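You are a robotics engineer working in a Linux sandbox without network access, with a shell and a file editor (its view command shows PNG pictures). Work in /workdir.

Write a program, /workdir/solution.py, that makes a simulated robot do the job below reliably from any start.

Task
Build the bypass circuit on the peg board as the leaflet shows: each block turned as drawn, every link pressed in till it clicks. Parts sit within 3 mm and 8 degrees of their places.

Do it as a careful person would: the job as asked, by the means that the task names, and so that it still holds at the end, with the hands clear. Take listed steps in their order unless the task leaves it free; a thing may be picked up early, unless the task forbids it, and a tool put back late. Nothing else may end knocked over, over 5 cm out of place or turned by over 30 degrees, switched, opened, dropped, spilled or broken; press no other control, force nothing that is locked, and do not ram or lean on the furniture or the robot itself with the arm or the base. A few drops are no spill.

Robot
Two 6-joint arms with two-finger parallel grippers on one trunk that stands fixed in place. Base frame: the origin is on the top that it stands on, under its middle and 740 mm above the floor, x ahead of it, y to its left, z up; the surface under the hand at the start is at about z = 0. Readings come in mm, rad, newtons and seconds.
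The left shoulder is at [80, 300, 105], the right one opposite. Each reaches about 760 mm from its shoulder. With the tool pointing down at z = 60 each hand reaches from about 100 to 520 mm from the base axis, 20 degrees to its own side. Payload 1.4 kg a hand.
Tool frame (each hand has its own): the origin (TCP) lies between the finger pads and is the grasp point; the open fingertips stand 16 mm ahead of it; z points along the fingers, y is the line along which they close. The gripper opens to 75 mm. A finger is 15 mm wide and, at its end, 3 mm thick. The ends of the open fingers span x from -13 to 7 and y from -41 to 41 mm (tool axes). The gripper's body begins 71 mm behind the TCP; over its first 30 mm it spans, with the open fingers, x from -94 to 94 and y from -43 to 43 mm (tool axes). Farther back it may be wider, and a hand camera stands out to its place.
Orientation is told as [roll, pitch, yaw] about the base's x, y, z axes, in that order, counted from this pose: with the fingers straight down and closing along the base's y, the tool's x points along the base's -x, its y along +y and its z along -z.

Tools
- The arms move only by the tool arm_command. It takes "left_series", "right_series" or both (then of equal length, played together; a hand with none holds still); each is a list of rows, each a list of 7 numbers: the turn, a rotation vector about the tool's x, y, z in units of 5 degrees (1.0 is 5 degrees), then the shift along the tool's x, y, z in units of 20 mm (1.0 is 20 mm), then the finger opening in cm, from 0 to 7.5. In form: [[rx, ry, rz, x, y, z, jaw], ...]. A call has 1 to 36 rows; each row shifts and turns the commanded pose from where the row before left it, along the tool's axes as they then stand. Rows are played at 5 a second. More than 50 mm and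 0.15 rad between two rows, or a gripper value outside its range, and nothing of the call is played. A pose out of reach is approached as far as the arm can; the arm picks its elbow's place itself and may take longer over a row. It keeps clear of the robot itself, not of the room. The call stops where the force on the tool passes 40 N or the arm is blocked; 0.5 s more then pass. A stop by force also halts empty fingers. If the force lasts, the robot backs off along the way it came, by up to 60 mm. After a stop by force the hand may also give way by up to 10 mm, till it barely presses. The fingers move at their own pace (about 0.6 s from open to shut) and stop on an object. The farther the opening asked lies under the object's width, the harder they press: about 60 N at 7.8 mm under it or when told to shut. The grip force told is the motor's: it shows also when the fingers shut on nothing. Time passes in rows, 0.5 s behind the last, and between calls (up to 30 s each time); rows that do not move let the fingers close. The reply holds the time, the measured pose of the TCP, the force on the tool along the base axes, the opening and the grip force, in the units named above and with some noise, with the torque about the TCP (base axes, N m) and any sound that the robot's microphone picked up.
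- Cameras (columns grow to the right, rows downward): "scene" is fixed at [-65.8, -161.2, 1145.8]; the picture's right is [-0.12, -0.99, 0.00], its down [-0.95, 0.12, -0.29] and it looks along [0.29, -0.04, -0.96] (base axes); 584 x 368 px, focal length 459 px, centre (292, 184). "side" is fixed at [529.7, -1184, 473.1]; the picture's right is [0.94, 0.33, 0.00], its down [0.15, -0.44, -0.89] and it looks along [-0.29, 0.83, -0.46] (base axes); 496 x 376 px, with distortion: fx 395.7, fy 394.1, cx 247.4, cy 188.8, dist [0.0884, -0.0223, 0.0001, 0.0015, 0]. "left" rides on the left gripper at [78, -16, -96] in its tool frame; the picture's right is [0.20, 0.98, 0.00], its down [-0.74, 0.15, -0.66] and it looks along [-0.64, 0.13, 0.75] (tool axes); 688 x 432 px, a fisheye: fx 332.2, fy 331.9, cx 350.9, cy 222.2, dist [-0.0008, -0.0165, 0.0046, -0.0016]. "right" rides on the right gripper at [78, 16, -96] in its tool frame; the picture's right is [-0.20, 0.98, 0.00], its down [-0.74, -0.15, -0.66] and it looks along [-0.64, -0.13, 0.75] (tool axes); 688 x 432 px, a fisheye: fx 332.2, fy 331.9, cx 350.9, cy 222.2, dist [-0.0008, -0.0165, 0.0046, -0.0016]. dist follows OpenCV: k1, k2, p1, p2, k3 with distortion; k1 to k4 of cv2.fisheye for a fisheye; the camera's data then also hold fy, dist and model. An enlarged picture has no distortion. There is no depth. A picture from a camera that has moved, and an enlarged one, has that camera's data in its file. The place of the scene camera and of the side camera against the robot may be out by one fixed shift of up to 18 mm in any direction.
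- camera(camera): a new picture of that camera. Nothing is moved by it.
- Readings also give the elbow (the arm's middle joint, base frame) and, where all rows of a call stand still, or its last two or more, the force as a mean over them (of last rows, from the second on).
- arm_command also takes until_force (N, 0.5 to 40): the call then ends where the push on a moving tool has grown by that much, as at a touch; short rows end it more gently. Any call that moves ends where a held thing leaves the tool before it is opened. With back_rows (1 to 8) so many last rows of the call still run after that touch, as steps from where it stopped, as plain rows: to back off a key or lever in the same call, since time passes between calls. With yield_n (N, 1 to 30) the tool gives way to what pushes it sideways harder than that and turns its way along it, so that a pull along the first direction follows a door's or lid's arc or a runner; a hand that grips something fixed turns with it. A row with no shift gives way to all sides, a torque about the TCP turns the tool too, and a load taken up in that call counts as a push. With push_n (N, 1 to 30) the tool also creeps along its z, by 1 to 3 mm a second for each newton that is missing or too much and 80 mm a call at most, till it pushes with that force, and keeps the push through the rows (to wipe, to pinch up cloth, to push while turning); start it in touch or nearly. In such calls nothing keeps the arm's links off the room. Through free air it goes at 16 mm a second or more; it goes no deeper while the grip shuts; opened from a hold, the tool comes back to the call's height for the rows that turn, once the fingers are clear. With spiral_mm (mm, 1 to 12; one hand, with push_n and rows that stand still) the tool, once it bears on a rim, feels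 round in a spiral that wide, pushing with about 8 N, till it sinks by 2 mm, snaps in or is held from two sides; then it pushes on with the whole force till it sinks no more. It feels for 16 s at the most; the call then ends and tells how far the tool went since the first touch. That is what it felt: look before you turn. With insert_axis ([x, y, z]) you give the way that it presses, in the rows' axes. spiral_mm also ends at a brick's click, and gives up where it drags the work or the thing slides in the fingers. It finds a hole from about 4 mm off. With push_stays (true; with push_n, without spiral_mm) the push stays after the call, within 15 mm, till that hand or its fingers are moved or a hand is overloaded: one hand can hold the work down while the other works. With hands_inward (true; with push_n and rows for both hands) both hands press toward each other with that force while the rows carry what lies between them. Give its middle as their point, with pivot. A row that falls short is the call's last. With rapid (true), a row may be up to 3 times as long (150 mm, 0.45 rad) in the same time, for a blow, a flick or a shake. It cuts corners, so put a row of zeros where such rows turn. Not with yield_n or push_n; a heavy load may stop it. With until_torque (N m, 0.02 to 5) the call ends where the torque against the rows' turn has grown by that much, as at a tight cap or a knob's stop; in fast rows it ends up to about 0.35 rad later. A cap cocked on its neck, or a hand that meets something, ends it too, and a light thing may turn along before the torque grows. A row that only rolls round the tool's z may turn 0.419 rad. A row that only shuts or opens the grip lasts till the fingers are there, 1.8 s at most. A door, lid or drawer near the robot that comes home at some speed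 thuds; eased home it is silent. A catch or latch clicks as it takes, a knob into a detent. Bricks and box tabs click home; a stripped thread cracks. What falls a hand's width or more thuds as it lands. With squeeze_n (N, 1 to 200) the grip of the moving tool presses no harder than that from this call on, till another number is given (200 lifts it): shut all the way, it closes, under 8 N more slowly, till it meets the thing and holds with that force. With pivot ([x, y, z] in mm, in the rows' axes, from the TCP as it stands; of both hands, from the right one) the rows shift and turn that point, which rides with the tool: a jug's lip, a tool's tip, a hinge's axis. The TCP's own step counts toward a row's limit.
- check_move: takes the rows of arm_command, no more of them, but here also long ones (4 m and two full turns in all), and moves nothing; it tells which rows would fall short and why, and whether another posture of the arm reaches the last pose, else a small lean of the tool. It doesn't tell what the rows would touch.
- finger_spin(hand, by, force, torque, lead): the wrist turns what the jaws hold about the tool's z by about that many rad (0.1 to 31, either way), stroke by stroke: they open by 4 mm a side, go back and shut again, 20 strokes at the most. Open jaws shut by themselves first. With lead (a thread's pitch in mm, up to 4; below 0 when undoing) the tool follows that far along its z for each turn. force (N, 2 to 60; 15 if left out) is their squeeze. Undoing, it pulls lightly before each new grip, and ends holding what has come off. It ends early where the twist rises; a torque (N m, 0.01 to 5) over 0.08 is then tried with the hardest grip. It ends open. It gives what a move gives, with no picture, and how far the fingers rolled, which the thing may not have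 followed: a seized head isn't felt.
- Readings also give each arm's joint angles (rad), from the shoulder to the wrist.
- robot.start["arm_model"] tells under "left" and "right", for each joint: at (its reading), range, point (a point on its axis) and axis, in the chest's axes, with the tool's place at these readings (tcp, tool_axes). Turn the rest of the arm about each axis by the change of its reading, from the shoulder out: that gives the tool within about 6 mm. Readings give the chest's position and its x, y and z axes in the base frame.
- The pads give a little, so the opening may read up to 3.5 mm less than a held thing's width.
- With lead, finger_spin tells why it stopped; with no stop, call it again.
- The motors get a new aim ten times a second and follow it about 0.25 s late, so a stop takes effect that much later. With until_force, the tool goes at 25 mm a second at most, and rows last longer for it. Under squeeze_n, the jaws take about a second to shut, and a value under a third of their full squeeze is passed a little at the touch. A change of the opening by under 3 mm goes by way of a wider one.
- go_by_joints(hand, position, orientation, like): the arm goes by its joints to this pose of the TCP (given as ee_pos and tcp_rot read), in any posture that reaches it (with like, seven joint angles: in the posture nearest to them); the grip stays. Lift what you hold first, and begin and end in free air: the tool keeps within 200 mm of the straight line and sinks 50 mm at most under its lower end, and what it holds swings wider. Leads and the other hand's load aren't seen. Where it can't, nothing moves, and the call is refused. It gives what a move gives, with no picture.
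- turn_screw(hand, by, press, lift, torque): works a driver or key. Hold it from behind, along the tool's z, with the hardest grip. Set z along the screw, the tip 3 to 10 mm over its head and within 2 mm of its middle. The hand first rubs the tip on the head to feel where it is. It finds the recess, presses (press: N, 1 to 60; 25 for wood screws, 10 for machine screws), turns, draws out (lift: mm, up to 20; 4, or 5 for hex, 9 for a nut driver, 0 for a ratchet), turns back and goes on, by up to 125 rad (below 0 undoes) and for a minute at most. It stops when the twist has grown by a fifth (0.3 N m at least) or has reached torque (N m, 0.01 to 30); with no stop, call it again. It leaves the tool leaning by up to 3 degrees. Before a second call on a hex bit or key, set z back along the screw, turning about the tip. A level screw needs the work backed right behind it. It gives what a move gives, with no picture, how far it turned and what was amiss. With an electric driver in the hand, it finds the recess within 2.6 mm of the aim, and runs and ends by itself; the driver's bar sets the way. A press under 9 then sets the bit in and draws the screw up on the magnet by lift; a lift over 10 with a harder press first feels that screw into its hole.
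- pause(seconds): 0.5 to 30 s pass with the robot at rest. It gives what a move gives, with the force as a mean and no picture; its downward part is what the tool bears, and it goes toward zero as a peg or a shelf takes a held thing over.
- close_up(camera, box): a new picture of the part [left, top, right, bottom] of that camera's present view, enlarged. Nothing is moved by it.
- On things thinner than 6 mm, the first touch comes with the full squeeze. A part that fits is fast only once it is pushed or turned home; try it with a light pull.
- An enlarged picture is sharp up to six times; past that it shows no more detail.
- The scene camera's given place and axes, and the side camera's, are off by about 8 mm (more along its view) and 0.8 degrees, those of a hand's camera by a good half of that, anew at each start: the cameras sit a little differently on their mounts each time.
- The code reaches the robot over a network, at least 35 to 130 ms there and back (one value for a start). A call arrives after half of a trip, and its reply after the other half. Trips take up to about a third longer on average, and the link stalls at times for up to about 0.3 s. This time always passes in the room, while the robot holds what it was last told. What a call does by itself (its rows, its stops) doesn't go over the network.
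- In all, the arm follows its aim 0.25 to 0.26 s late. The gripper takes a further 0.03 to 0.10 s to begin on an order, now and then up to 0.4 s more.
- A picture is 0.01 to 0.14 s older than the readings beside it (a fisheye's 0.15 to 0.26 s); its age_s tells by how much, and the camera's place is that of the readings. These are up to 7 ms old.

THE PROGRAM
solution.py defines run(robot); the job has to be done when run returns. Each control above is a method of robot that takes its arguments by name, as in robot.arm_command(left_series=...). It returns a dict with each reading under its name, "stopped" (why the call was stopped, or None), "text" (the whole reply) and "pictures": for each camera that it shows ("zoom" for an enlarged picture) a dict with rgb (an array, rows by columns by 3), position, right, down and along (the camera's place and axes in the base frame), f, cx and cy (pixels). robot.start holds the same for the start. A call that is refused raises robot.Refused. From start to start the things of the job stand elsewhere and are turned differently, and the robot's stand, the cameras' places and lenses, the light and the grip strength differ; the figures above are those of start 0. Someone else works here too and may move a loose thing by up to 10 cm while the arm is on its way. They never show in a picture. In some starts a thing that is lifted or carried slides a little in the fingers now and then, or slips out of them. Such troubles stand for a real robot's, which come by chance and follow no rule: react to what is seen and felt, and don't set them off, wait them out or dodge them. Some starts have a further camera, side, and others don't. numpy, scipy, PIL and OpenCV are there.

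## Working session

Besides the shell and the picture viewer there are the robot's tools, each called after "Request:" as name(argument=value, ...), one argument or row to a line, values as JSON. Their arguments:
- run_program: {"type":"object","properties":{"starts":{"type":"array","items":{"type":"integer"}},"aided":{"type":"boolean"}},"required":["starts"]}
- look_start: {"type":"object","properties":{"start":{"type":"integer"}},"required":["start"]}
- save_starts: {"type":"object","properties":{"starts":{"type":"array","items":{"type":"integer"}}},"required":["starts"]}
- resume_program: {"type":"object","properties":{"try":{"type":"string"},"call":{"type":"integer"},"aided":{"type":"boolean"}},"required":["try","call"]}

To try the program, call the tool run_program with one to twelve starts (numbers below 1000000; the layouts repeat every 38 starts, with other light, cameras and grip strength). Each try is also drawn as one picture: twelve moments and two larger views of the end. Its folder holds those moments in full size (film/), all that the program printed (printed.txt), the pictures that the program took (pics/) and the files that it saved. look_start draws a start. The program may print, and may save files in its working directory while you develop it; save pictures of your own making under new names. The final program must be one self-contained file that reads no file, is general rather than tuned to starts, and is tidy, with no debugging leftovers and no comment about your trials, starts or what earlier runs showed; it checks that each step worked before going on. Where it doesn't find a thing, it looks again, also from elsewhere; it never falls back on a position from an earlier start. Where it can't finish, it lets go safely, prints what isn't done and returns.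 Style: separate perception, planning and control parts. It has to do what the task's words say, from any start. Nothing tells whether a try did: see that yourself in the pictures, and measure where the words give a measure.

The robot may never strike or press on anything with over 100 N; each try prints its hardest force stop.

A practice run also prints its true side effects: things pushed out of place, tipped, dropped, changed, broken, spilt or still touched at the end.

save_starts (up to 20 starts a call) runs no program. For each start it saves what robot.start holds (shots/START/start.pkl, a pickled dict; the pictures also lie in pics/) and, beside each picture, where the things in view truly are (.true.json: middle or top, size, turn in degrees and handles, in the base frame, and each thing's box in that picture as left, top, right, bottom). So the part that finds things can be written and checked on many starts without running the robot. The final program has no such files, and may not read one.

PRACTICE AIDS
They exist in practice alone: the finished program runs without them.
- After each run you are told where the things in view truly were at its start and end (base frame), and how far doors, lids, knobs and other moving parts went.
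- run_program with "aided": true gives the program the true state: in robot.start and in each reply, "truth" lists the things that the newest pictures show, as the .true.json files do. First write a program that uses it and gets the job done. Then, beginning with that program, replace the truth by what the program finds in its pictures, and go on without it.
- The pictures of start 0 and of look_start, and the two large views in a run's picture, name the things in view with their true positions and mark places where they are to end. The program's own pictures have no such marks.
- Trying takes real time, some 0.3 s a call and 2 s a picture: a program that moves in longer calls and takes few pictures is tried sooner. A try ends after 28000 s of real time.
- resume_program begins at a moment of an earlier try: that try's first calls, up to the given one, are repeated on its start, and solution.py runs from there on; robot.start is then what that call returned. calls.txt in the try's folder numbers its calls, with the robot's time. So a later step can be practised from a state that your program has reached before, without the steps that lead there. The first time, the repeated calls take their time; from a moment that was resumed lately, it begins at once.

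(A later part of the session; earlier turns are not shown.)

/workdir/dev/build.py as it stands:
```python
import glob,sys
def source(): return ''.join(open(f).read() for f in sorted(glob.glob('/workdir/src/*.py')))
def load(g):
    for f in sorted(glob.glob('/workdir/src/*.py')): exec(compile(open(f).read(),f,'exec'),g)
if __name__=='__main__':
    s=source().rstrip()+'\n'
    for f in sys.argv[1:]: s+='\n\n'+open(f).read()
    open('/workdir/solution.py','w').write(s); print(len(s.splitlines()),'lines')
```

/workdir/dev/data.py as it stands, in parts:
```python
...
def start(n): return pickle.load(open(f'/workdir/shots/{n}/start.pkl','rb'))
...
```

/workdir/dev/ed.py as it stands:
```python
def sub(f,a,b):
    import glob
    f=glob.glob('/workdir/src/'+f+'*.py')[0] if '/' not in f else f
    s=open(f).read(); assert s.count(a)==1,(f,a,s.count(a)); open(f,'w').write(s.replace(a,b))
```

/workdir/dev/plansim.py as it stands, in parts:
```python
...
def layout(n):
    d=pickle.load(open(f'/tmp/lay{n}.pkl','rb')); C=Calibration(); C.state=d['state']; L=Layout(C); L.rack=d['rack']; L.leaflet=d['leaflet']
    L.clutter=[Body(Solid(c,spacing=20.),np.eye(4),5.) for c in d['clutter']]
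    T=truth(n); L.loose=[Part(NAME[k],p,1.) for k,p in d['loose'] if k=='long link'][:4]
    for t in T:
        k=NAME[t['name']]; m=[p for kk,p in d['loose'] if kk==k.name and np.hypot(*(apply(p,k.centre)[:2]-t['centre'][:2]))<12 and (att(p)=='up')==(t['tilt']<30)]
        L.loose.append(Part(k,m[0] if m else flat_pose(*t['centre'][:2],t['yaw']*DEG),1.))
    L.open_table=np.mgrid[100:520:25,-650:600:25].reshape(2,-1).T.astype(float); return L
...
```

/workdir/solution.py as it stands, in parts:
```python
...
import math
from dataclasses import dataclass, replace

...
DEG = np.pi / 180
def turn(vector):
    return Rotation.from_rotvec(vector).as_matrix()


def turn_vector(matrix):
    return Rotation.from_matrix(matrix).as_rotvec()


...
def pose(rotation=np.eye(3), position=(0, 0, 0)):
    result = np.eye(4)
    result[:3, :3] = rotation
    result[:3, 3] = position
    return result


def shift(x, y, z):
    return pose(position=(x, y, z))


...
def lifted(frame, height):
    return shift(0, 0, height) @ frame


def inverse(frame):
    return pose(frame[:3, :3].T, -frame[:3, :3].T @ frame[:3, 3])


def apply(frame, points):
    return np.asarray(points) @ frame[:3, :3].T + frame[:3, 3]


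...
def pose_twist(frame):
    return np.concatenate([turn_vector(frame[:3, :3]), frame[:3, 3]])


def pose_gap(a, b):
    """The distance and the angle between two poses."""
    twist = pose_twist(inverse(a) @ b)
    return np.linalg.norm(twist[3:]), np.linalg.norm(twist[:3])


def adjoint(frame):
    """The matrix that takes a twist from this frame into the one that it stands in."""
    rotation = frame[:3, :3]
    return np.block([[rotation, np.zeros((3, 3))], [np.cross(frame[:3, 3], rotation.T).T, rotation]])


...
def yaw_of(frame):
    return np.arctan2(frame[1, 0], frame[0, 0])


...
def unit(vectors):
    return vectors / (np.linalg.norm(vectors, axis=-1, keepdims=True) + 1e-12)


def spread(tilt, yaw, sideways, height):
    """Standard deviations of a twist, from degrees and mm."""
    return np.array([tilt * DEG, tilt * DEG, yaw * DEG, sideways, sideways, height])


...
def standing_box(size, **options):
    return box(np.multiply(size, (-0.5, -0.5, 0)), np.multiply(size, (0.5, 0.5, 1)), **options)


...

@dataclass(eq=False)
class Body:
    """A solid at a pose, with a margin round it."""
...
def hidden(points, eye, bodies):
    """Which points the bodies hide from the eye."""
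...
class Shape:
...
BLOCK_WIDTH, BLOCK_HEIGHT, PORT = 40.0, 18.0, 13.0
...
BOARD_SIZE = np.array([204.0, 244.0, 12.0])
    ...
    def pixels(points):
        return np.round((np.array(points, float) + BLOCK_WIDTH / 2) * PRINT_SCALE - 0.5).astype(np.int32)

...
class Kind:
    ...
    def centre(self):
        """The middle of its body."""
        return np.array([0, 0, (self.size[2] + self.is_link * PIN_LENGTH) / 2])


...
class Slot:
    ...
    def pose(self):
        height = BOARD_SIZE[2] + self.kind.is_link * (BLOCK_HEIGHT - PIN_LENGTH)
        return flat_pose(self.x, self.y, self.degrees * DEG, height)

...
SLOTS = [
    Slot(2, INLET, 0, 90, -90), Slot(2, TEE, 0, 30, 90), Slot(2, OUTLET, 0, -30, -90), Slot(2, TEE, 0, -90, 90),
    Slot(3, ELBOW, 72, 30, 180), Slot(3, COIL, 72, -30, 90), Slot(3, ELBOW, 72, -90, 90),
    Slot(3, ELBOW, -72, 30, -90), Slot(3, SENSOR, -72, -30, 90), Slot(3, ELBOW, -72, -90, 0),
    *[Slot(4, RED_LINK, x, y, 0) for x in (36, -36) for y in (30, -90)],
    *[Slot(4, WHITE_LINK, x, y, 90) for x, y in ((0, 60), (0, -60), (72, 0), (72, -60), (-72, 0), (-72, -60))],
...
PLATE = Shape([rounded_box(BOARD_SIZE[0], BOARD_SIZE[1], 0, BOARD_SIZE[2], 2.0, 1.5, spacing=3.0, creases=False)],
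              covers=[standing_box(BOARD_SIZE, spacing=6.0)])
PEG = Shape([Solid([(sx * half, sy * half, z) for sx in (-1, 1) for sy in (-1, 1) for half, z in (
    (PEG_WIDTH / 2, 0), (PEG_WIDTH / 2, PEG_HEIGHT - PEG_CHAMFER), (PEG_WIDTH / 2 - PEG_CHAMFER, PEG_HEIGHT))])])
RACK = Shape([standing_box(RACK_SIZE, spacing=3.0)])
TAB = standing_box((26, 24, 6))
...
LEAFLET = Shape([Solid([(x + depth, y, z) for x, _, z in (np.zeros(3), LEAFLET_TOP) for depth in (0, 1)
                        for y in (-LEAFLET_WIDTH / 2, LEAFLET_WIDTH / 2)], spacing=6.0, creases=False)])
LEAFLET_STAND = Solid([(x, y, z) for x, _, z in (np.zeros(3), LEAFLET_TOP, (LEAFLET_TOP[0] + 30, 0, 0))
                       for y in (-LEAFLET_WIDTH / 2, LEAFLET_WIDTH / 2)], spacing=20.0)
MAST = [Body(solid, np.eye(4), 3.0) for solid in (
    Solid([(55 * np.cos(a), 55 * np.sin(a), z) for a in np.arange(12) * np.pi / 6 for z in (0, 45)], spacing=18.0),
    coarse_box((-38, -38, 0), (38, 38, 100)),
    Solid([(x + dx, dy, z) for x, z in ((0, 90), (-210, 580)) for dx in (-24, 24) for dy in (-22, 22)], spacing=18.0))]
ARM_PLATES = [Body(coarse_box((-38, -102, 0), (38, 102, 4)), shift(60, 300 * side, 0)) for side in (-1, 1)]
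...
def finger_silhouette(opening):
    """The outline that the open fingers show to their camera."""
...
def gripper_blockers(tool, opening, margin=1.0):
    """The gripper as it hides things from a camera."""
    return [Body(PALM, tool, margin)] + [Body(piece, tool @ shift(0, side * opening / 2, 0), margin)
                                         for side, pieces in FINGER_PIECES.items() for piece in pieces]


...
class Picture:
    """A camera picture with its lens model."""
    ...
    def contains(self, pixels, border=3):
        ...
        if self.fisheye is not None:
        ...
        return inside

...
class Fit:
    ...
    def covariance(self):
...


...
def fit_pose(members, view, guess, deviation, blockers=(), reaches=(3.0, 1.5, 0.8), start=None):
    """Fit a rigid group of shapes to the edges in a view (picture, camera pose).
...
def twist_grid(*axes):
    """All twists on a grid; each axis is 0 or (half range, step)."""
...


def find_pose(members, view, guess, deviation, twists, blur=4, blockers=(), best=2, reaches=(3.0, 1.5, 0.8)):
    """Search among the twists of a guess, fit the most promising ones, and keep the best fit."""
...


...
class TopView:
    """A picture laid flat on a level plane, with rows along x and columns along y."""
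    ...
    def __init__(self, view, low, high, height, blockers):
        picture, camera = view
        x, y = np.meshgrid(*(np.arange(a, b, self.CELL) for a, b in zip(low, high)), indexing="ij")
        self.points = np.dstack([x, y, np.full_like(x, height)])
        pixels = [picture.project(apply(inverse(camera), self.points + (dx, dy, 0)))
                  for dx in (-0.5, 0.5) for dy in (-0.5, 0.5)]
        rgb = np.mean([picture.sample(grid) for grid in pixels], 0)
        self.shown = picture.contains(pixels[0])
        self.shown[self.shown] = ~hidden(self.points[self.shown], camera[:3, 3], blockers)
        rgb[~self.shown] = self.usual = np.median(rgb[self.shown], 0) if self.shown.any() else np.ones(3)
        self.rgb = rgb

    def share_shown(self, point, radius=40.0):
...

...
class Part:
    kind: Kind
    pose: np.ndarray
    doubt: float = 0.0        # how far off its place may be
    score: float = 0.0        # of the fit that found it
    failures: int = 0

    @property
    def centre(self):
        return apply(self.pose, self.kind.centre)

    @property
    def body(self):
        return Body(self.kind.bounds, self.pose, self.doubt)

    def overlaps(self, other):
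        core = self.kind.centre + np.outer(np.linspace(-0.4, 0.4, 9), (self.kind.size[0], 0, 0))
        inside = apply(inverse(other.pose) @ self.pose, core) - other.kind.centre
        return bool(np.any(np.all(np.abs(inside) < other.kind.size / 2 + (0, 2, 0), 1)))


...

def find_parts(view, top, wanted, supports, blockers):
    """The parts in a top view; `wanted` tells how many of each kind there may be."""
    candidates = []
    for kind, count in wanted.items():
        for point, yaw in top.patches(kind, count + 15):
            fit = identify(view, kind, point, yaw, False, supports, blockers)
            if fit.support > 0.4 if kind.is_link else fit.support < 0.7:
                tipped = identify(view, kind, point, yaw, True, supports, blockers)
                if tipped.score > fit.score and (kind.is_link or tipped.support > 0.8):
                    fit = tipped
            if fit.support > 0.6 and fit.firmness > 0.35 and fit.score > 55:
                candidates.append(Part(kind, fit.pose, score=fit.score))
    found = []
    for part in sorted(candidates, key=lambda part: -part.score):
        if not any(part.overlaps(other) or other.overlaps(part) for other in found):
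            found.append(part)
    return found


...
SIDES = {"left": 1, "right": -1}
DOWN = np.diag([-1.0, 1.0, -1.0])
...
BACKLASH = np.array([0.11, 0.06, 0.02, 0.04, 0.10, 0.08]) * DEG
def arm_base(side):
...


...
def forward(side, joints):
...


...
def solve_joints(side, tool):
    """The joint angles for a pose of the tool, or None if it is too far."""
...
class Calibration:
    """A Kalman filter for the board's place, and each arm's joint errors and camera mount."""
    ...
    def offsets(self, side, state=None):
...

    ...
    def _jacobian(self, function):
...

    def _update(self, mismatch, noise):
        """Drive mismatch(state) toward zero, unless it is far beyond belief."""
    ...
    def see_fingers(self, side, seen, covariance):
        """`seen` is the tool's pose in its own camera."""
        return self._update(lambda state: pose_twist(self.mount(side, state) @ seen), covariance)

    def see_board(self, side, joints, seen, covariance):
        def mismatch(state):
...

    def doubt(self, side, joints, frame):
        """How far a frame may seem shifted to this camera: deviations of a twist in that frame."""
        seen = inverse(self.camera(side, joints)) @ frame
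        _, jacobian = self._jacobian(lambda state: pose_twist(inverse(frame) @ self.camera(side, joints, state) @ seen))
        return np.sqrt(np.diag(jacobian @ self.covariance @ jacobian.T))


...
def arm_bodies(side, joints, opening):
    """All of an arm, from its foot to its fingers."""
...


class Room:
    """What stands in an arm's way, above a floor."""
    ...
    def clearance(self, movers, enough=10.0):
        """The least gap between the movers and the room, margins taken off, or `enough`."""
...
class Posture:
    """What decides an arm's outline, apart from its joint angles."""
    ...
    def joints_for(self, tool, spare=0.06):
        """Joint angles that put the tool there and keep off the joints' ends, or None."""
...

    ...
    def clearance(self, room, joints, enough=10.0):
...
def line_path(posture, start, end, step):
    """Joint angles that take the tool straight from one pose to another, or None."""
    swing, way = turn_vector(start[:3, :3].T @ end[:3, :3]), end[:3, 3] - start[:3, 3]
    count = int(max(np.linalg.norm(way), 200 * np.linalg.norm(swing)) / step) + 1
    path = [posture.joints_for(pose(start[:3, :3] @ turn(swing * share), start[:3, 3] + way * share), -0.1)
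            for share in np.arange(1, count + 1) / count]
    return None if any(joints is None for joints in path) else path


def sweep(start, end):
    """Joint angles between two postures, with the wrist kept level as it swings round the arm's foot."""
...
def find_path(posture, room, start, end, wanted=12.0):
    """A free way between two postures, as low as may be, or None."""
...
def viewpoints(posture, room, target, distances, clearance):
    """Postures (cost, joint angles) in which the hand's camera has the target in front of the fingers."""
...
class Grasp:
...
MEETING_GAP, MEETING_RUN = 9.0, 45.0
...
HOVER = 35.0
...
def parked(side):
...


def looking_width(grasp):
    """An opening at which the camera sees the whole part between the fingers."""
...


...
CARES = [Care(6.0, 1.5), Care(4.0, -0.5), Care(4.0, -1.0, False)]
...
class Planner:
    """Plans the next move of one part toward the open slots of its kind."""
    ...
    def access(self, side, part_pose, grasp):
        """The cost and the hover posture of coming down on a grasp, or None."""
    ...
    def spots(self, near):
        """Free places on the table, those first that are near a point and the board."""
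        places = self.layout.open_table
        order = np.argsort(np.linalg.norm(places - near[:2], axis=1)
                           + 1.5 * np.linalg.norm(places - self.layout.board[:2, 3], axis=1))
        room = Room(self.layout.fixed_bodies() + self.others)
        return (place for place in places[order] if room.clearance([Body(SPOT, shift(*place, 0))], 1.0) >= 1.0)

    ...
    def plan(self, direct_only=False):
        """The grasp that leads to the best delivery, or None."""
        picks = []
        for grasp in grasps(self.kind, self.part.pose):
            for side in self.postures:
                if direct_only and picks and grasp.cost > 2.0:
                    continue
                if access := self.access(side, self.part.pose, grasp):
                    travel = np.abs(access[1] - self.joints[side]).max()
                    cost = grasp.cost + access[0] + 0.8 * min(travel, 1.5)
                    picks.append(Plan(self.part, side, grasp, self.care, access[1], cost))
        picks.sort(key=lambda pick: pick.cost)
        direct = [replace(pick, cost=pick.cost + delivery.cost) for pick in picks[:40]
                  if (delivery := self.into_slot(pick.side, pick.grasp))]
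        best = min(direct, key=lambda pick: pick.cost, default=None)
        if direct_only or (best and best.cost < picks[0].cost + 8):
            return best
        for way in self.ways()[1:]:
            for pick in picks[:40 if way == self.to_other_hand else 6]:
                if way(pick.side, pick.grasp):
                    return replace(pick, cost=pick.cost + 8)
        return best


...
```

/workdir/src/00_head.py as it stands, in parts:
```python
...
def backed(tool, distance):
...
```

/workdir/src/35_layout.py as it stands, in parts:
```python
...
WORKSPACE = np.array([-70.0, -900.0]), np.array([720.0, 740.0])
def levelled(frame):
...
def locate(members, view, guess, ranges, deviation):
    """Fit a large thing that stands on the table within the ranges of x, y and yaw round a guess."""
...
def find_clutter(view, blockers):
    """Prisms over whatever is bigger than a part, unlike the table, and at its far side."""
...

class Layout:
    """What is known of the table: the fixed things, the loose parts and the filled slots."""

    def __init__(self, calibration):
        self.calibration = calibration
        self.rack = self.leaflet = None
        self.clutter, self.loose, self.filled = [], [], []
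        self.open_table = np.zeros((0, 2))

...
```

View /tmp/o.png

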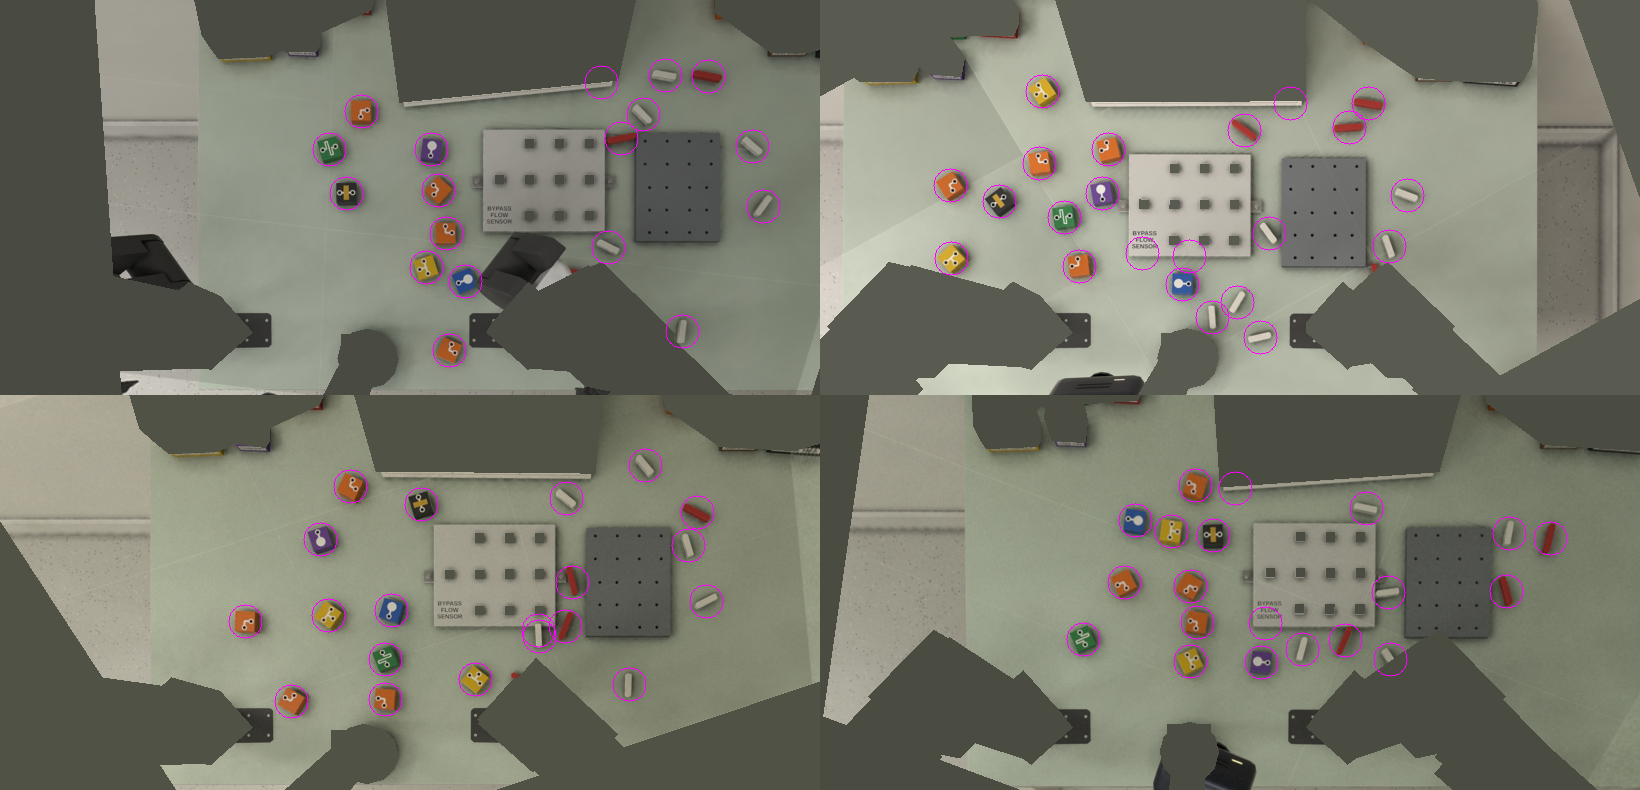

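```bash
cd /workdir/dev && export OMP_NUM_THREADS=1 && python3 - <<'EOF'
from ed import sub
sub('00','''def adjoint(''','''def poses_between(start, end, distance, angle):
    """Poses along a straight line, without its start, no farther apart than the distance and the angle."""
    swing, way = turn_vector(start[:3, :3].T @ end[:3, :3]), end[:3, 3] - start[:3, 3]
    count = int(max(np.linalg.norm(way) / distance, np.linalg.norm(swing) / angle)) + 1
    return [pose(start[:3, :3] @ turn(swing * share), start[:3, 3] + way * share)
            for share in np.arange(1, count + 1) / count]


def adjoint(''')
sub('00','from dataclasses import dataclass, replace','from dataclasses import dataclass, field, replace')
sub('40','''    swing, way = turn_vector(start[:3, :3].T @ end[:3, :3]), end[:3, 3] - start[:3, 3]
    count = int(max(np.linalg.norm(way), 200 * np.linalg.norm(swing)) / step) + 1
    path = [posture.joints_for(pose(start[:3, :3] @ turn(swing * share), start[:3, 3] + way * share), -0.1)
            for share in np.arange(1, count + 1) / count]
''','''    path = [posture.joints_for(tool, -0.1) for tool in poses_between(start, end, step, step / 200)]
''')
sub('20','''@dataclass
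class Fit:''','''def stitched(whole, tiles, scale):
    """One sharp picture, `scale` times the size of the whole one, from enlarged tiles of it."""
    rgb = cv2.resize(whole["rgb"], None, fx=scale, fy=scale, interpolation=cv2.INTER_CUBIC)
    lens = {key: whole[key] * scale for key in ("f", "cx", "cy")}
    for tile in tiles:
        zoom = lens["f"] / tile["f"]
        warp = np.array([[zoom, 0, lens["cx"] - 0.5 - zoom * (tile["cx"] - 0.5)],
                         [0, zoom, lens["cy"] - 0.5 - zoom * (tile["cy"] - 0.5)]])
        covered = cv2.warpAffine(np.ones(tile["rgb"].shape[:2], np.uint8), warp, rgb.shape[1::-1], flags=cv2.INTER_NEAREST)
        rgb[covered > 0] = cv2.warpAffine(tile["rgb"], warp, rgb.shape[1::-1], flags=cv2.INTER_CUBIC,
                                          borderMode=cv2.BORDER_REPLICATE)[covered > 0]
    return Picture({**whole, **lens, "fy": lens["f"], "rgb": rgb})


@dataclass
class Fit:''')
sub('22','''        self.shown = picture.contains(pixels[0])
''','''        sight = camera[:3, 3] - self.points
        self.shown = picture.contains(pixels[0]) & (unit(sight)[..., 2] > 0.4)
        self.shown &= np.linalg.norm(sight, axis=-1) < 1.3 * picture.focal[0]
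''')
sub('22','''    failures: int = 0
''','''    attempts: int = 0         # how often it has been gone for
    misses: list = field(default_factory=list)   # poses of the tool at which a grasp failed
''')
sub('22','''def find_parts(view, top, wanted, supports, blockers):
    """The parts in a top view; `wanted` tells how many of each kind there may be."""
    candidates = []
''','''def track(view, part, blockers):
    """Fit a part near the place and in the attitude that it is known to have."""
    place = shift(*part.centre)
    attitude = inverse(place) @ part.pose
    twists = twist_grid(0, 0, (10 * DEG, 5 * DEG), (14, 2), (14, 2), (3, 3))
    fit = find_pose([(part.kind.shape, attitude)], view, place, spread(3, 10, 10, 3), twists, blockers=blockers)
    fit.pose = fit.pose @ attitude
    return fit


def find_parts(view, top, wanted, expected, supports, blockers):
    """The parts in a top view; `wanted` tells how many of each kind there may be, `expected` lists likely ones."""
    fits = [(part.kind, track(view, part, blockers)) for part in expected]
''')
sub('22','''            if fit.support > 0.6 and fit.firmness > 0.35 and fit.score > 55:
                candidates.append(Part(kind, fit.pose, score=fit.score))
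    found = []
''','''            fits.append((kind, fit))
    candidates = [Part(kind, fit.pose, score=fit.score) for kind, fit in fits
                  if fit.support > 0.6 and fit.firmness > 0.35 and fit.score > 55]
    found = []
''')
sub('30','''    def doubt(self, side, joints, frame):
        """How far a frame may seem shifted to this camera: deviations of a twist in that frame."""
        seen = inverse(self.camera(side, joints)) @ frame
        _, jacobian = self._jacobian(lambda state: pose_twist(inverse(frame) @ self.camera(side, joints, state) @ seen))
        return np.sqrt(np.diag(jacobian @ self.covariance @ jacobian.T))
''','''    def doubt(self, side, joints):
        """How far the board may seem moved to this camera: deviations of a twist in the camera's frame."""
        camera = inverse(self.board()) @ self.camera(side, joints)
        _, jacobian = self._jacobian(
            lambda state: pose_twist(inverse(self.camera(side, joints, state)) @ self.board(state) @ camera))
        return np.sqrt(np.diag(jacobian @ self.covariance @ jacobian.T))
''')
sub('30','''        return self._update(lambda state: pose_twist(self.mount(side, state) @ seen), covariance)
''','''        return self._update(lambda state: pose_twist(self.mount(side, state) @ seen),
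                            covariance + np.diag(spread(0.1, 0.1, 0.2, 0.2) ** 2))
''')
sub('50','''                    cost = grasp.cost + access[0] + 0.8 * min(travel, 1.5)
''','''                    gaps = [pose_gap(miss, self.part.pose @ grasp.entry) for miss in self.part.misses]
                    cost = (grasp.cost + access[0] + 0.8 * min(travel, 1.5)
                            + 3 * sum(distance < 12 and angle < 10 * DEG for distance, angle in gaps))
''')
sub('50',"places = self.layout.open_table","places = self.layout.open_table()")
s=open('../src/35_layout.py').read()
s=s[:s.index('class Layout:')]+'''def fit_fingers(view, tool, opening):
    """The tool's pose as its own camera sees it."""
    mount = inverse(tool) @ view[1]
    fit = fit_pose([(finger_silhouette(opening), inverse(mount))], view, view[1], spread(0.35, 0.35, 3.5, 3.5),
                   reaches=(8, 5, 3, 1.5, 0.8, 0.6))
    into_camera = adjoint(inverse(mount))
    return replace(fit, pose=fit.pose @ inverse(mount), information=into_camera.T @ fit.information @ into_camera)


def fit_load(view, tool, opening, kind, held):
    """The pose in the tool's frame of a part that may have slid or swung between the fingers, or None."""
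    deviation = np.array([1.5 * DEG, 10 * DEG, 1.5 * DEG, 6, 1.0, 5])
    twists = twist_grid(0, (36 * DEG, 6 * DEG), 0, (14, 2), 0, (8, 2))
    members, fingers = [(kind.shape, held)], gripper_blockers(tool, opening, 0.7)
    fit = max(fit_pose(members, view, tool, deviation, fingers),
              find_pose(members, view, tool, deviation, twists, 3, fingers, best=3), key=lambda fit: fit.score)
    return inverse(tool) @ fit.pose @ held if fit.support > 0.55 else None


class Layout:
    """What is known of the table: the fixed things, the loose parts, the filled slots and what has been seen."""

    def __init__(self, calibration):
        self.calibration = calibration
        self.rack = self.leaflet = None
        self.clutter, self.loose, self.filled = [], [], []
        self.cells = np.mgrid[-30:680:20, WORKSPACE[0][1] + 10:WORKSPACE[1][1]:20].reshape(2, -1).T
        self.seen = np.zeros(len(self.cells), bool)

    @property
    def board(self):
        return self.calibration.board()

    def missing(self):
        """How many parts of each kind are not yet on the board."""
        return collections.Counter(slot.kind for slot in SLOTS if slot not in self.filled)

    def board_members(self):
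        pegs = [(PEG, shift(slot.x, slot.y, BOARD_SIZE[2]))
                for slot in SLOTS if not slot.kind.is_link and slot not in self.filled]
        return [(PLATE, np.eye(4)), *pegs, *((slot.kind.shape, slot.pose) for slot in self.filled)]

    def plates(self):
        tabs = [Body(TAB, self.board @ shift(0, side * (BOARD_SIZE[1] / 2 + 11), 0)) for side in (-1, 1)]
        rack = [] if self.rack is None else [Body(RACK.covers[0], self.rack)]
        return [Body(PLATE.covers[0], self.board), *tabs, *rack, *ARM_PLATES]

    def fittings(self):
        """The free pegs and the parts in place."""
        return [Body(shape.covers[0], self.board @ frame) for shape, frame in self.board_members()[1:]]

    def furniture(self):
        return MAST + self.clutter + ([] if self.leaflet is None else [Body(LEAFLET_STAND, self.leaflet, 6.0)])

    def fixed_bodies(self):
        return self.plates() + self.fittings() + self.furniture()

    def near(self, point, radius):
        """Which cells of the table lie round a point."""
        return np.linalg.norm(self.cells - point[:2], axis=1) < radius

    def open_table(self):
        """The cells round the board that have been seen, where a part may be set down if nothing lies there."""
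        return self.cells[self.seen & self.near(self.board[:3, 3], 360) & (np.abs(self.cells[:, 0] - 310) < 210)]

    def unseen(self):
        """The cells within reach that have not been seen, and where a part could lie."""
        within_reach = np.any([self.near(arm_base(side), 680) for side in SIDES.values()], 0)
        cells = self.cells[~self.seen & within_reach & self.near(self.board[:3, 3], 680)]
        feet = [Body(ARM_PLATES[0].solid, plate.pose) for plate in ARM_PLATES]
        return cells[~hidden(np.insert(cells, 2, 2.0, 1), np.array([320.0, 0.0, 1e5]), self.furniture() + feet)]

    def see_fixed_things(self, view, robot):
        """Find the rack, the leaflet and the clutter in the scene camera's view."""
        rack = locate([(RACK, np.eye(4))], view, shift(330, -100, 0), (130, 620, 9), spread(0.1, 2, 10, 0.1))
        leaflet = locate([(LEAFLET, np.eye(4))], view, shift(540, 0, 0), (90, 520, 12), spread(0.7, 2, 10, 2))
        self.rack = levelled(rack.pose) if rack.support > 0.5 else None
        self.leaflet = levelled(leaflet.pose) if leaflet.support > 0.5 else None
        self.clutter = []
        self.clutter = find_clutter(view, robot + self.furniture())

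    def fit_board(self, view, robot, doubt):
        """The board in a hand's view, given the deviations of a twist of the camera."""
        camera, members, guess = view[1], self.board_members(), self.board
        screens = robot + [part.body for part in self.loose if part.doubt < 10]
        swing = 2.2 * math.hypot(doubt[:2].max(), doubt[3:5].max() / pose_gap(camera, guess)[0])
        if swing > 1.5 * DEG:
            twists = twist_grid(*[(swing, 1.5 * DEG)] * 2, (2.2 * doubt[2], 2.5 * DEG), 0, 0, (min(2.2 * doubt[5], 32), 8))
            seen = inverse(camera) @ guess
            rough = find_pose([(shape, seen @ frame) for shape, frame in members], view, camera,
                              2 * doubt + spread(0.5, 0.5, 2, 2), twists, 8, screens, 5, (8, 5, 3, 1.5, 1))
            guess = rough.pose @ seen
        return fit_pose(members, view, guess, spread(0.7, 0.7, 2, 2), screens, (3, 2, 1, 0.8))

    def sits(self, view, robot, board, slot):
        """Whether the slot's part shows in its place; None if this view can't tell."""
        others = [Body(other.kind.shape.covers[0], board @ other.pose) for other in self.filled if other is not slot]
        place = board @ slot.pose
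        fit = fit_pose([(slot.kind.shape, np.eye(4))], view, place, spread(2, 3, 1.5, 1.5), robot + others)
        distance, angle = pose_gap(place, fit.pose)
        return None if fit.count < 40 else bool(fit.support > 0.55 and distance < 2.0 and angle < 5 * DEG)

    def see_rack(self, view, robot):
        """Bring the rack's place up to date from a hand's view."""
        if self.rack is not None:
            fit = fit_pose([(RACK, np.eye(4))], view, self.rack, spread(0.2, 1.0, 4, 1), robot, (6, 3, 1.5, 1))
            if fit.count > 60 and fit.support > 0.55:
                self.rack = levelled(fit.pose)

    def see_parts(self, view, robot, low, high, doubt, expected=()):
        """Bring the loose parts in a region up to date; gives those seen."""
        supports = self.plates() + self.fittings()
        screens = robot + self.furniture() + self.fittings()
        top = TopView(view, low, high, 16.0, screens)
        seen = []
        for fresh in find_parts(view, top, self.missing(), expected, supports, screens + self.plates()):
            known = [part for part in self.loose if part.kind is fresh.kind and part not in seen
                     and np.linalg.norm(part.centre - fresh.centre) < 30]
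            part = min(known, key=lambda part: np.linalg.norm(part.centre - fresh.centre), default=fresh)
            part.pose, part.doubt, part.score = fresh.pose, doubt, fresh.score
            seen.append(part)
        self.loose = seen + [part for part in self.loose if part not in seen and top.share_shown(part.centre) < 0.97
                             and not any(part.overlaps(other) for other in seen)]
        clear = cv2.erode(top.shown.astype(np.uint8), np.ones((25, 25)), borderValue=0)
        index = np.round((self.cells - low) / top.CELL).astype(int)
        inside = np.all((index >= 0) & (index < clear.shape), 1)
        self.seen[inside] |= clear[tuple(index[inside].T)] > 0
        return seen


'''
open('../src/35_layout.py','w').write(s)
EOF
cat > ../src/60_control.py <<'EOF'
# ======================================================================
# Control: the arms and their cameras
# ======================================================================

class Trouble(Exception):
    """A step didn't work out."""


class Arm:
    """One arm: where it truly is, what it holds, and the calls that move it."""

    def __init__(self, rig, name):
        self.rig, self.name, self.side = rig, name, SIDES[name]
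        self.jaw = 75.0
        self.part = self.grasp = None
        self.play = np.zeros(6)
        self.motor_joints = None

    def read(self, reply):
        told = pose(Rotation.from_euler("xyz", reply[self.name + "_tcp_rot"]).as_matrix() @ DOWN,
                    reply[self.name + "_ee_pos"])
        joints = solve_joints(self.side, told)
        if joints is None:
            angles = np.array(reply[self.name + "_joint angles"])[[0, 1, 3, 4, 5, 6]] - [0, 0, 0, 0, np.pi / 2, 0]
            joints = angles * [-self.side, 1, 1, 1, self.side, self.side]
        if self.motor_joints is not None:
            self.play = np.clip(self.play - (joints - self.motor_joints), -BACKLASH, BACKLASH)
        self.motor_joints = joints
        self.opening = reply[self.name + "_grip_width"]

    @property
    def link_joints(self):
        return self.motor_joints + self.play

    @property
    def joints(self):
        return self.link_joints + self.rig.calibration.offsets(self.side)

    @property
    def tool(self):
        return forward(self.side, self.joints)

    @property
    def camera(self):
        return self.rig.calibration.camera(self.side, self.link_joints)

    @property
    def posture(self):
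        load = self.part and Body(self.part.kind.bounds, inverse(self.grasp.pose))
        return Posture(self.side, self.rig.calibration.offsets(self.side), max(self.opening, self.jaw), load)

    @property
    def load(self):
        """The held part as a list of bodies."""
        return [Body(self.part.kind.bounds, self.tool @ inverse(self.grasp.pose), 1.5)] if self.part else []

    @property
    def bodies(self):
        return arm_bodies(self.side, self.joints, self.opening) + self.load

    def holds(self, width):
        return -3.0 < self.opening - width < 2.5

    def _play(self, twists, **options):
        """Play rows; tells whether they were stopped."""
        rows = [[*map(float, twist / ([5 * DEG] * 3 + [20] * 3)), self.jaw / 10] for twist in twists]
        reply = self.rig.call("arm_command", **{self.name + "_series": rows}, **options)
        if self.part and not self.holds(self.grasp.width):
            raise Trouble(f"the {self.part.kind.name} slipped in the {self.name} hand")
        return bool(reply["stopped"])

    def follow(self, path, force=None):
        """Go through joint angles, one row for each.  With a force, a touch ends it; tells whether one did."""
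        for first in range(0, len(path), 24):
            lead = self.motor_joints - self.joints
            poses = [forward(self.side, self.motor_joints)]
            for joints in path[first:first + 24]:
                poses += poses_between(poses[-1], forward(self.side, joints + lead), 48.0, 0.145)
            twists = [pose_twist(inverse(a) @ b) for a, b in zip(poses, poses[1:])]
            if any(self._play(twists[row:row + 36], **({"until_force": force} if force else {}))
                   for row in range(0, len(twists), 36)):
                if not force:
                    raise Trouble(f"the {self.name} arm was stopped: {self.rig.reply['stopped']}")
                return True
        return False

    def line(self, target, step=15.0, force=None):
        path = line_path(self.posture, self.tool, target, step)
        if path is None:
            raise Trouble(f"the {self.name} hand can't reach its aim")
        return self.follow(path, force)

    def approach(self, target, way, distances):
        """Near a pose along a direction in stages, each of which makes up for the last one's error."""
        for distance in distances:
            if self.line(shift(*(-distance * way)) @ target, 4.0, force=TOUCH):
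                raise Trouble(f"the {self.name} hand met something on its way")

    def set_jaw(self, opening):
        self.jaw = float(np.clip(opening, 0, 75))
        self._play(np.zeros((2, 6)))

    def grip(self, part, grasp):
        self.set_jaw(0)
        if not self.holds(grasp.width):
            raise Trouble(f"the {self.name} hand didn't get the {part.kind.name}")
        self.part, self.grasp = part, grasp

    def release(self, gap):
        self.part = self.grasp = None
        self.set_jaw(self.opening + 2 * gap)

    def picture(self):
        self.rig.call("pause", seconds=0.5)
        return Picture(self.rig.call("camera", camera=self.name)["pictures"][self.name])


TOUCH = 10.0


class Rig:
    """The robot as a whole."""

    def __init__(self, robot):
        self.robot = robot
        self.calibration = Calibration()
        self.arms = {side: Arm(self, name) for name, side in SIDES.items()}
        self.read(robot.start)

    def read(self, reply):
        self.reply, self.clicks = reply, getattr(self, "clicks", 0) + ("click" in str(reply.get("heard")))
        for arm in self.arms.values():
            arm.read(reply)

    def call(self, name, **arguments):
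        try:
            self.read(getattr(self.robot, name)(**arguments))
        except self.robot.Refused as refusal:
            raise Trouble(f"a call was refused: {refusal}") from None
        return self.reply

    def scene_picture(self):
        """The scene camera's view at about a pixel to the millimetre."""
        whole = self.call("camera", camera="scene")["pictures"]["scene"]
        scale = min(5, math.ceil(whole["position"][2] / whole["f"] / 1.1))
        size = np.array(whole["rgb"].shape[1::-1]) / scale
        tiles = [self.call("close_up", camera="scene", box=[*map(float, size * cell), *map(float, size * np.add(cell, 1))])
                 for cell in np.ndindex(scale, scale)]
        return stitched(whole, [tile["pictures"]["zoom"] for tile in tiles], scale)


EOF
cat > ../src/70_job.py <<'EOF'
# ======================================================================
# Control: going about and looking
# ======================================================================

DOWNWARD = np.array([0.0, 0.0, -1.0])


class Scout:
    """Moves the arms about the table and keeps the layout up to date from their cameras."""

    def __init__(self, rig):
        self.rig, self.arms, self.calibration = rig, rig.arms, rig.calibration
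        self.layout = Layout(rig.calibration)
        self.scene_camera = None

    def room(self, arm, floor=BLOCK_HEIGHT):
        loose = [part.body for part in self.layout.loose if part.doubt < 10]
        return Room(self.layout.fixed_bodies() + loose + self.arms[-arm.side].bodies, floor)

    def travel(self, arm, goal, wanted=12.0):
        """Take an arm to a posture by a free way."""
        if goal is None:
            raise Trouble(f"the {arm.name} hand can't reach its aim")
        room, tool = self.room(arm), forward(arm.side, goal)
        for attempt in range(3):
            distance, angle = pose_gap(arm.tool, tool)
            if attempt and distance < 8 and angle < 3 * DEG:
                return
            paths = (find_path(arm.posture, room, arm.joints, goal, gap) for gap in (wanted, wanted / 2, 2.0))
            path = sweep(arm.joints, goal) if distance < 20 and angle < 6 * DEG else next(filter(None, paths), None)
            if path is None:
                raise Trouble(f"the {arm.name} arm has no free way")
            arm.follow(path)
        if pose_gap(arm.tool, tool)[0] > 12:
            raise Trouble(f"the {arm.name} arm fell short")

    def park(self, arm, wanted=20.0):
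        if np.abs(arm.joints - parked(arm.side)).max() > 0.15:
            self.travel(arm, parked(arm.side), wanted)

    def screens(self, arm):
        """What of the robot can hide things from this arm's camera."""
        return (gripper_blockers(arm.tool, arm.opening) + arm.bodies[:2] + arm.load + self.arms[-arm.side].bodies)

    def see_fingers(self, arm, picture):
        fit = fit_fingers((picture, arm.camera), arm.tool, arm.opening)
        if fit.support > 0.7:
            self.calibration.see_fingers(arm.side, inverse(arm.camera) @ fit.pose, fit.covariance)

    def see_board(self, arm, picture):
        """The board's pose as this arm has to reckon with it here, or None."""
        doubt = self.calibration.doubt(arm.side, arm.link_joints)
        fit = self.layout.fit_board((picture, arm.camera), self.screens(arm), doubt)
        seen = inverse(arm.camera) @ fit.pose
        if fit.support < 0.55 or fit.count < 60:
            return None
        self.calibration.see_board(arm.side, arm.link_joints, seen, fit.covariance)
        return arm.camera @ seen

    def see_load(self, arm, picture):
        held = fit_load((picture, arm.camera), arm.tool, arm.opening, arm.part.kind, inverse(arm.grasp.pose))
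        if held is not None:
            arm.grasp = Grasp(inverse(held), arm.grasp.axis, arm.grasp.width)

    def see_parts(self, arm, picture, point, radius, expected=()):
        view, screens = (picture, arm.camera), self.screens(arm)
        self.layout.see_rack(view, screens)
        return self.layout.see_parts(view, screens, point[:2] - radius, point[:2] + radius, 0.5, expected)

    def views_of(self, point, distances=(150, 200, 260), clearance=20.0):
        """Arms and postures from which a point shows, the best first."""
        options = []
        for arm in self.arms.values():
            room = Room(self.layout.fixed_bodies() + arm_bodies(-arm.side, parked(-arm.side), 75), BLOCK_HEIGHT)
            options += [(cost + 0.3 * np.abs(joints - arm.joints).max(), arm, joints) for cost, joints
                        in viewpoints(replace(arm.posture, opening=75.0), room, point, distances, clearance)]
        return [option[1:] for option in sorted(options, key=lambda option: option[0])]

    def pictures_of(self, point, most, **options):
        """Pictures (arm, picture) of a point, each taken from another side."""
        eyes = []
        for arm, joints in self.views_of(point, **options):
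            eye = self.calibration.camera(arm.side, joints)[:3, 3]
            if len(eyes) < most and all(np.linalg.norm(eye - other) > 110 for other in eyes):
                eyes.append(eye)
                self.park(self.arms[-arm.side])
                arm.jaw = 75.0
                self.travel(arm, joints)
                yield arm, arm.picture()

    def inspect(self, point, kinds):
        """Look round a point, from several sides, till a part of these kinds shows."""
        known = [part for part in self.layout.loose if np.linalg.norm(part.centre - point) > 40]
        for arm, picture in self.pictures_of(point, 2):
            seen = self.see_parts(arm, picture, point, 150)
            if any(part.kind in kinds and part not in known for part in seen):
                return True
        return False

    def find_board(self):
        """A first rough place for the board; gives the scene picture and the board as it shows there."""
        members = self.layout.board_members()
        for ranges in ((120, 440, 6), (180, 520, 45), (180, 520, 180)):
            picture = self.rig.scene_picture()
            fit = locate(members, (picture, picture.told), shift(320, 0, 0), ranges, spread(0.8, 2, 10, 10))
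            if fit.support > 0.5:
                self.calibration.state[:3] = *fit.pose[:2, 3], yaw_of(fit.pose)
                return picture, fit.pose
        raise Trouble("the board was not found")

    def calibrate(self, arm):
        """Learn the arm's errors from those views of the board that tell the most about them."""
        views = viewpoints(arm.posture, self.room(arm), self.layout.board[:3, 3], (210, 280, 360, 440), 45.0)
        good = 0
        for _ in range(min(8, len(views))):
            def merit(view):
                if not good:
                    return -abs(view[0] - 4.7)
                doubt = self.calibration.doubt(arm.side, view[1]) / spread(0.3, 0.3, 1.0, 1.0)
                return np.log1p(doubt ** 2).sum() - 1.2 * view[0]
            _, joints = views.pop(int(np.argmax([merit(view) for view in views])))
            self.travel(arm, joints, 45.0)
            picture = arm.picture()
            self.see_fingers(arm, picture)
            good += self.see_board(arm, picture) is not None
            if good == 4:
                break
        self.park(arm, 30.0)

    def parked_bodies(self):
        return [body for arm in self.arms.values() for body in arm.bodies]

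    def survey(self, picture=None):
        """Take in the whole table through the scene camera."""
        if picture is None:
            for arm in self.arms.values():
                self.park(arm)
            picture = self.rig.scene_picture()
        self.layout.see_parts((picture, self.scene_camera), self.parked_bodies(), *WORKSPACE, 3.0)

    def set_up(self):
        """Clear the scene camera's view, find the board, calibrate both arms on it and survey the table."""
        for arm in self.arms.values():
            self.see_fingers(arm, arm.picture())
            drawn_in = np.array([arm.joints[0], -0.35, 2.0, 1.45, 0.0, 0.0])
            arm.follow(sweep(arm.joints, drawn_in) + sweep(drawn_in, parked(arm.side)))
        picture, board = self.find_board()
        for arms in (self.arms.values(), ()):
            self.scene_camera = self.layout.board @ inverse(board) @ picture.told
            self.layout.see_fixed_things((picture, self.scene_camera), self.parked_bodies())
            for arm in sorted(arms, key=lambda arm: -arm.side * board[1, 3]):
                self.calibrate(arm)
        self.survey(picture)

    def look_further(self, anchor):
        """Look at the likeliest stretch of table that has not been seen; False if there is none."""
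        cells = self.layout.unseen()
        if not len(cells):
            return False
        neighbours = np.linalg.norm(cells[:, None] - cells, axis=-1) < 90
        best = np.argmax(neighbours @ np.exp(-np.linalg.norm(cells - anchor[:2], axis=1) / 200))
        point = np.array([*cells[best], 10.0])
        self.layout.seen |= self.layout.near(point, 45)
        for arm, picture in self.pictures_of(point, 1, distances=(200, 260)):
            self.see_parts(arm, picture, point, 200)
        return True


# ======================================================================
# Control: the job
# ======================================================================

MOST_ATTEMPTS = 10


class Job(Scout):
    """Fetches the parts one by one and seats them, step by step as the leaflet has it."""

    def planner(self, part, slots, care):
        return Planner(self.layout, part, slots, {side: arm.joints for side, arm in self.arms.items()}, care)

    def choose(self, parts, slots):
        """The best plan for one of the parts, or None."""
        def cost(plan):
            return plan.cost + plan.part.attempts + max(0.0, 130 - plan.part.score) / 10

        for care, direct_only in itertools.product(CARES, (True, False)):
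            plans = filter(None, (self.planner(part, slots, care).plan(direct_only) for part in parts))
            if plan := min(plans if direct_only else itertools.islice(plans, 2), key=cost, default=None):
                return plan
        return None

    def lose(self, part):
        """Forget a part that isn't where it was, and look for it round there."""
        if part in self.layout.loose:
            self.layout.loose.remove(part)
        point = np.array([*part.centre[:2], 10.0])
        self.layout.seen &= ~self.layout.near(point, 130 if part.score > 100 else 30)
        self.inspect(point, [part.kind])

    def fetch(self, plan, slots):
        """Pick a part up, after a close look at it; gives the arm, or None if the part wasn't there."""
        part = plan.part
        part.attempts += 1
        for looks_left in (2, 1, 0):
            arm = self.arms[plan.side]
            self.park(self.arms[-plan.side])
            arm.jaw = looking_width(plan.grasp)
            self.travel(arm, plan.hover)
            if part not in self.see_parts(arm, arm.picture(), part.centre, 110, [part]):
                self.lose(part)
                return None
            plan = self.choose([part], slots)
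            if plan is None:
                raise Trouble(f"there is no way to take the {part.kind.name}")
            distance, angle = pose_gap(arm.tool, forward(plan.side, plan.hover))
            if plan.side == arm.side and (distance < 15 and angle < 10 * DEG or not looks_left):
                break
        else:
            raise Trouble(f"neither hand could settle on the {part.kind.name}")
        target = part.pose @ plan.grasp.entry
        part.misses.append(target)
        if distance > 15 or angle > 10 * DEG:
            self.travel(arm, plan.hover)
        arm.jaw = min(75.0, plan.grasp.span + 2 * plan.care.gap)
        arm.approach(target, target[:3, 2], (24, 12, 4, 1, 0))
        arm.grip(part, plan.grasp)
        part.misses.pop()
        self.layout.loose.remove(part)
        arm.line(backed(target, HOVER), 8.0)
        return arm

    def deliver(self, arm, slots, may_hand_over=True):
        """Bring the held part into a slot, onto the table or into the other hand."""
        self.see_load(arm, arm.picture())
        options = (self.planner(arm.part, slots, care).delivery(arm.side, arm.grasp, may_hand_over) for care in CARES[:2])
        delivery = next(filter(None, options), None)
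        if delivery is None:
            raise Trouble(f"there is no place for the {arm.part.kind.name} as it is held")
        if delivery.taken:
            taker = self.hand_over(arm, delivery)
            self.deliver(taker, slots if taker.part.kind.is_link else [], False)
            return
        self.travel(arm, arm.posture.joints_for(lifted(delivery.target @ arm.grasp.pose, HOVER), 0.0))
        if delivery.slot:
            self.seat(arm, delivery.slot, inverse(self.layout.board) @ delivery.target)
        else:
            self.set_down(arm, delivery.target)

    def set_down(self, arm, place):
        part = arm.part
        self.see_load(arm, arm.picture())
        target = place @ arm.grasp.pose
        arm.approach(target, DOWNWARD, (20, 10, 5))
        arm.line(lifted(target, 0.5), 2.0, force=TOUCH)
        part.pose, part.doubt, part.misses = place, 2.0, []
        self.layout.loose.append(part)
        arm.release(8.0)
        arm.line(lifted(target, HOVER), 8.0)

    def hand_over(self, giver, delivery):
        """Pass the held part to the other hand, and give that one."""
        taker, part, taken = self.arms[-giver.side], giver.part, delivery.taken
        self.travel(giver, giver.posture.joints_for(delivery.target @ giver.grasp.pose, 0.0))
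        self.see_load(giver, giver.picture())
        place = giver.tool @ inverse(giver.grasp.pose)
        taker.jaw = taken.width + 2 * MEETING_GAP
        self.travel(taker, taker.posture.joints_for(backed(place @ taken.pose, MEETING_RUN), 0.0))
        fingers = [body for arm in (giver, taker) for body in gripper_blockers(arm.tool, arm.opening, 0.5)]
        fit = find_pose([(part.kind.shape, np.eye(4))], (taker.picture(), taker.camera), place, spread(2, 2, 6, 6),
                        twist_grid(0, 0, 0, (12, 2), (12, 2), (12, 3)), 3, fingers, best=4)
        target = (fit.pose if fit.support > 0.55 else place) @ taken.pose
        taker.approach(target, target[:3, 2], (20, 8, 3, 0))
        taker.grip(part, taken)
        giver.release(MEETING_GAP)
        giver.line(backed(giver.tool, MEETING_RUN), 8.0)
        self.park(giver)
        part.pose = shift(*place[:2, 3], 0)
        return taker

    def line_up(self, arm, in_board):
        """Bring the held part just above its place, as the hand's camera sees both; gives the tool's pose there."""
        target = self.layout.board @ in_board @ arm.grasp.pose
        for _ in range(3):
            arm.approach(target, DOWNWARD, (22, 15))
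            picture, former = arm.picture(), target
            self.see_load(arm, picture)
            board = self.see_board(arm, picture)
            target = (self.layout.board if board is None else board) @ in_board @ arm.grasp.pose
            distance, angle = pose_gap(former, target)
            if distance < 4 and angle < 4 * DEG:
                break
        ends = apply(inverse(arm.grasp.pose), [(side * arm.part.kind.size[0] / 2, 0, 0) for side in (-1, 1)])
        for height in (12, 10.5, 9.5, 9.0, 8.7, 8.5):
            arm.approach(target, DOWNWARD, [height])
            if height < 11 and np.abs(apply(arm.tool, ends) - apply(target, ends))[:, :2].max() < 0.7:
                break
        return target

    def push_home(self, arm, target):
        """Push the held part down; tells whether it went in."""
        clicks = self.rig.clicks
        arm.line(lifted(target, -5), 2.0, force=12.0)
        if arm.tool[2, 3] - target[2, 3] > 4:
            return False
        if arm.part.kind.is_link:
            for force in (15.0, 30.0):
                arm.line(lifted(arm.tool, -force / 2), 2.0, force=force)
                if self.rig.clicks > clicks:
                    return True
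            return False
        return arm.tool[2, 3] - target[2, 3] < 2.5

    def seat(self, arm, slot, in_board):
        part = arm.part
        for _ in range(3):
            target = self.line_up(arm, in_board)
            if self.push_home(arm, target):
                break
            arm.line(lifted(target, 24), 6.0)
        else:
            raise Trouble(f"the {slot} didn't go in")
        arm.release(6.5)
        self.layout.filled.append(slot)
        arm.line(lifted(target, HOVER), 8.0)
        arm.set_jaw(75)
        self.verify([slot], [(arm, arm.picture())], part)

    def verify(self, slots, pictures=(), part=None):
        """Make sure that these slots hold their parts; one that doesn't is open again."""
        doubts = collections.Counter()
        for _ in range(3):
            for arm, picture in itertools.chain(pictures, self.later_pictures(slots)):
                board = self.see_board(arm, picture)
                for slot in slots:
                    sits = board is not None and self.layout.sits((picture, arm.camera), self.screens(arm), board, slot)
                    doubts[slot] += board is not None and sits is False
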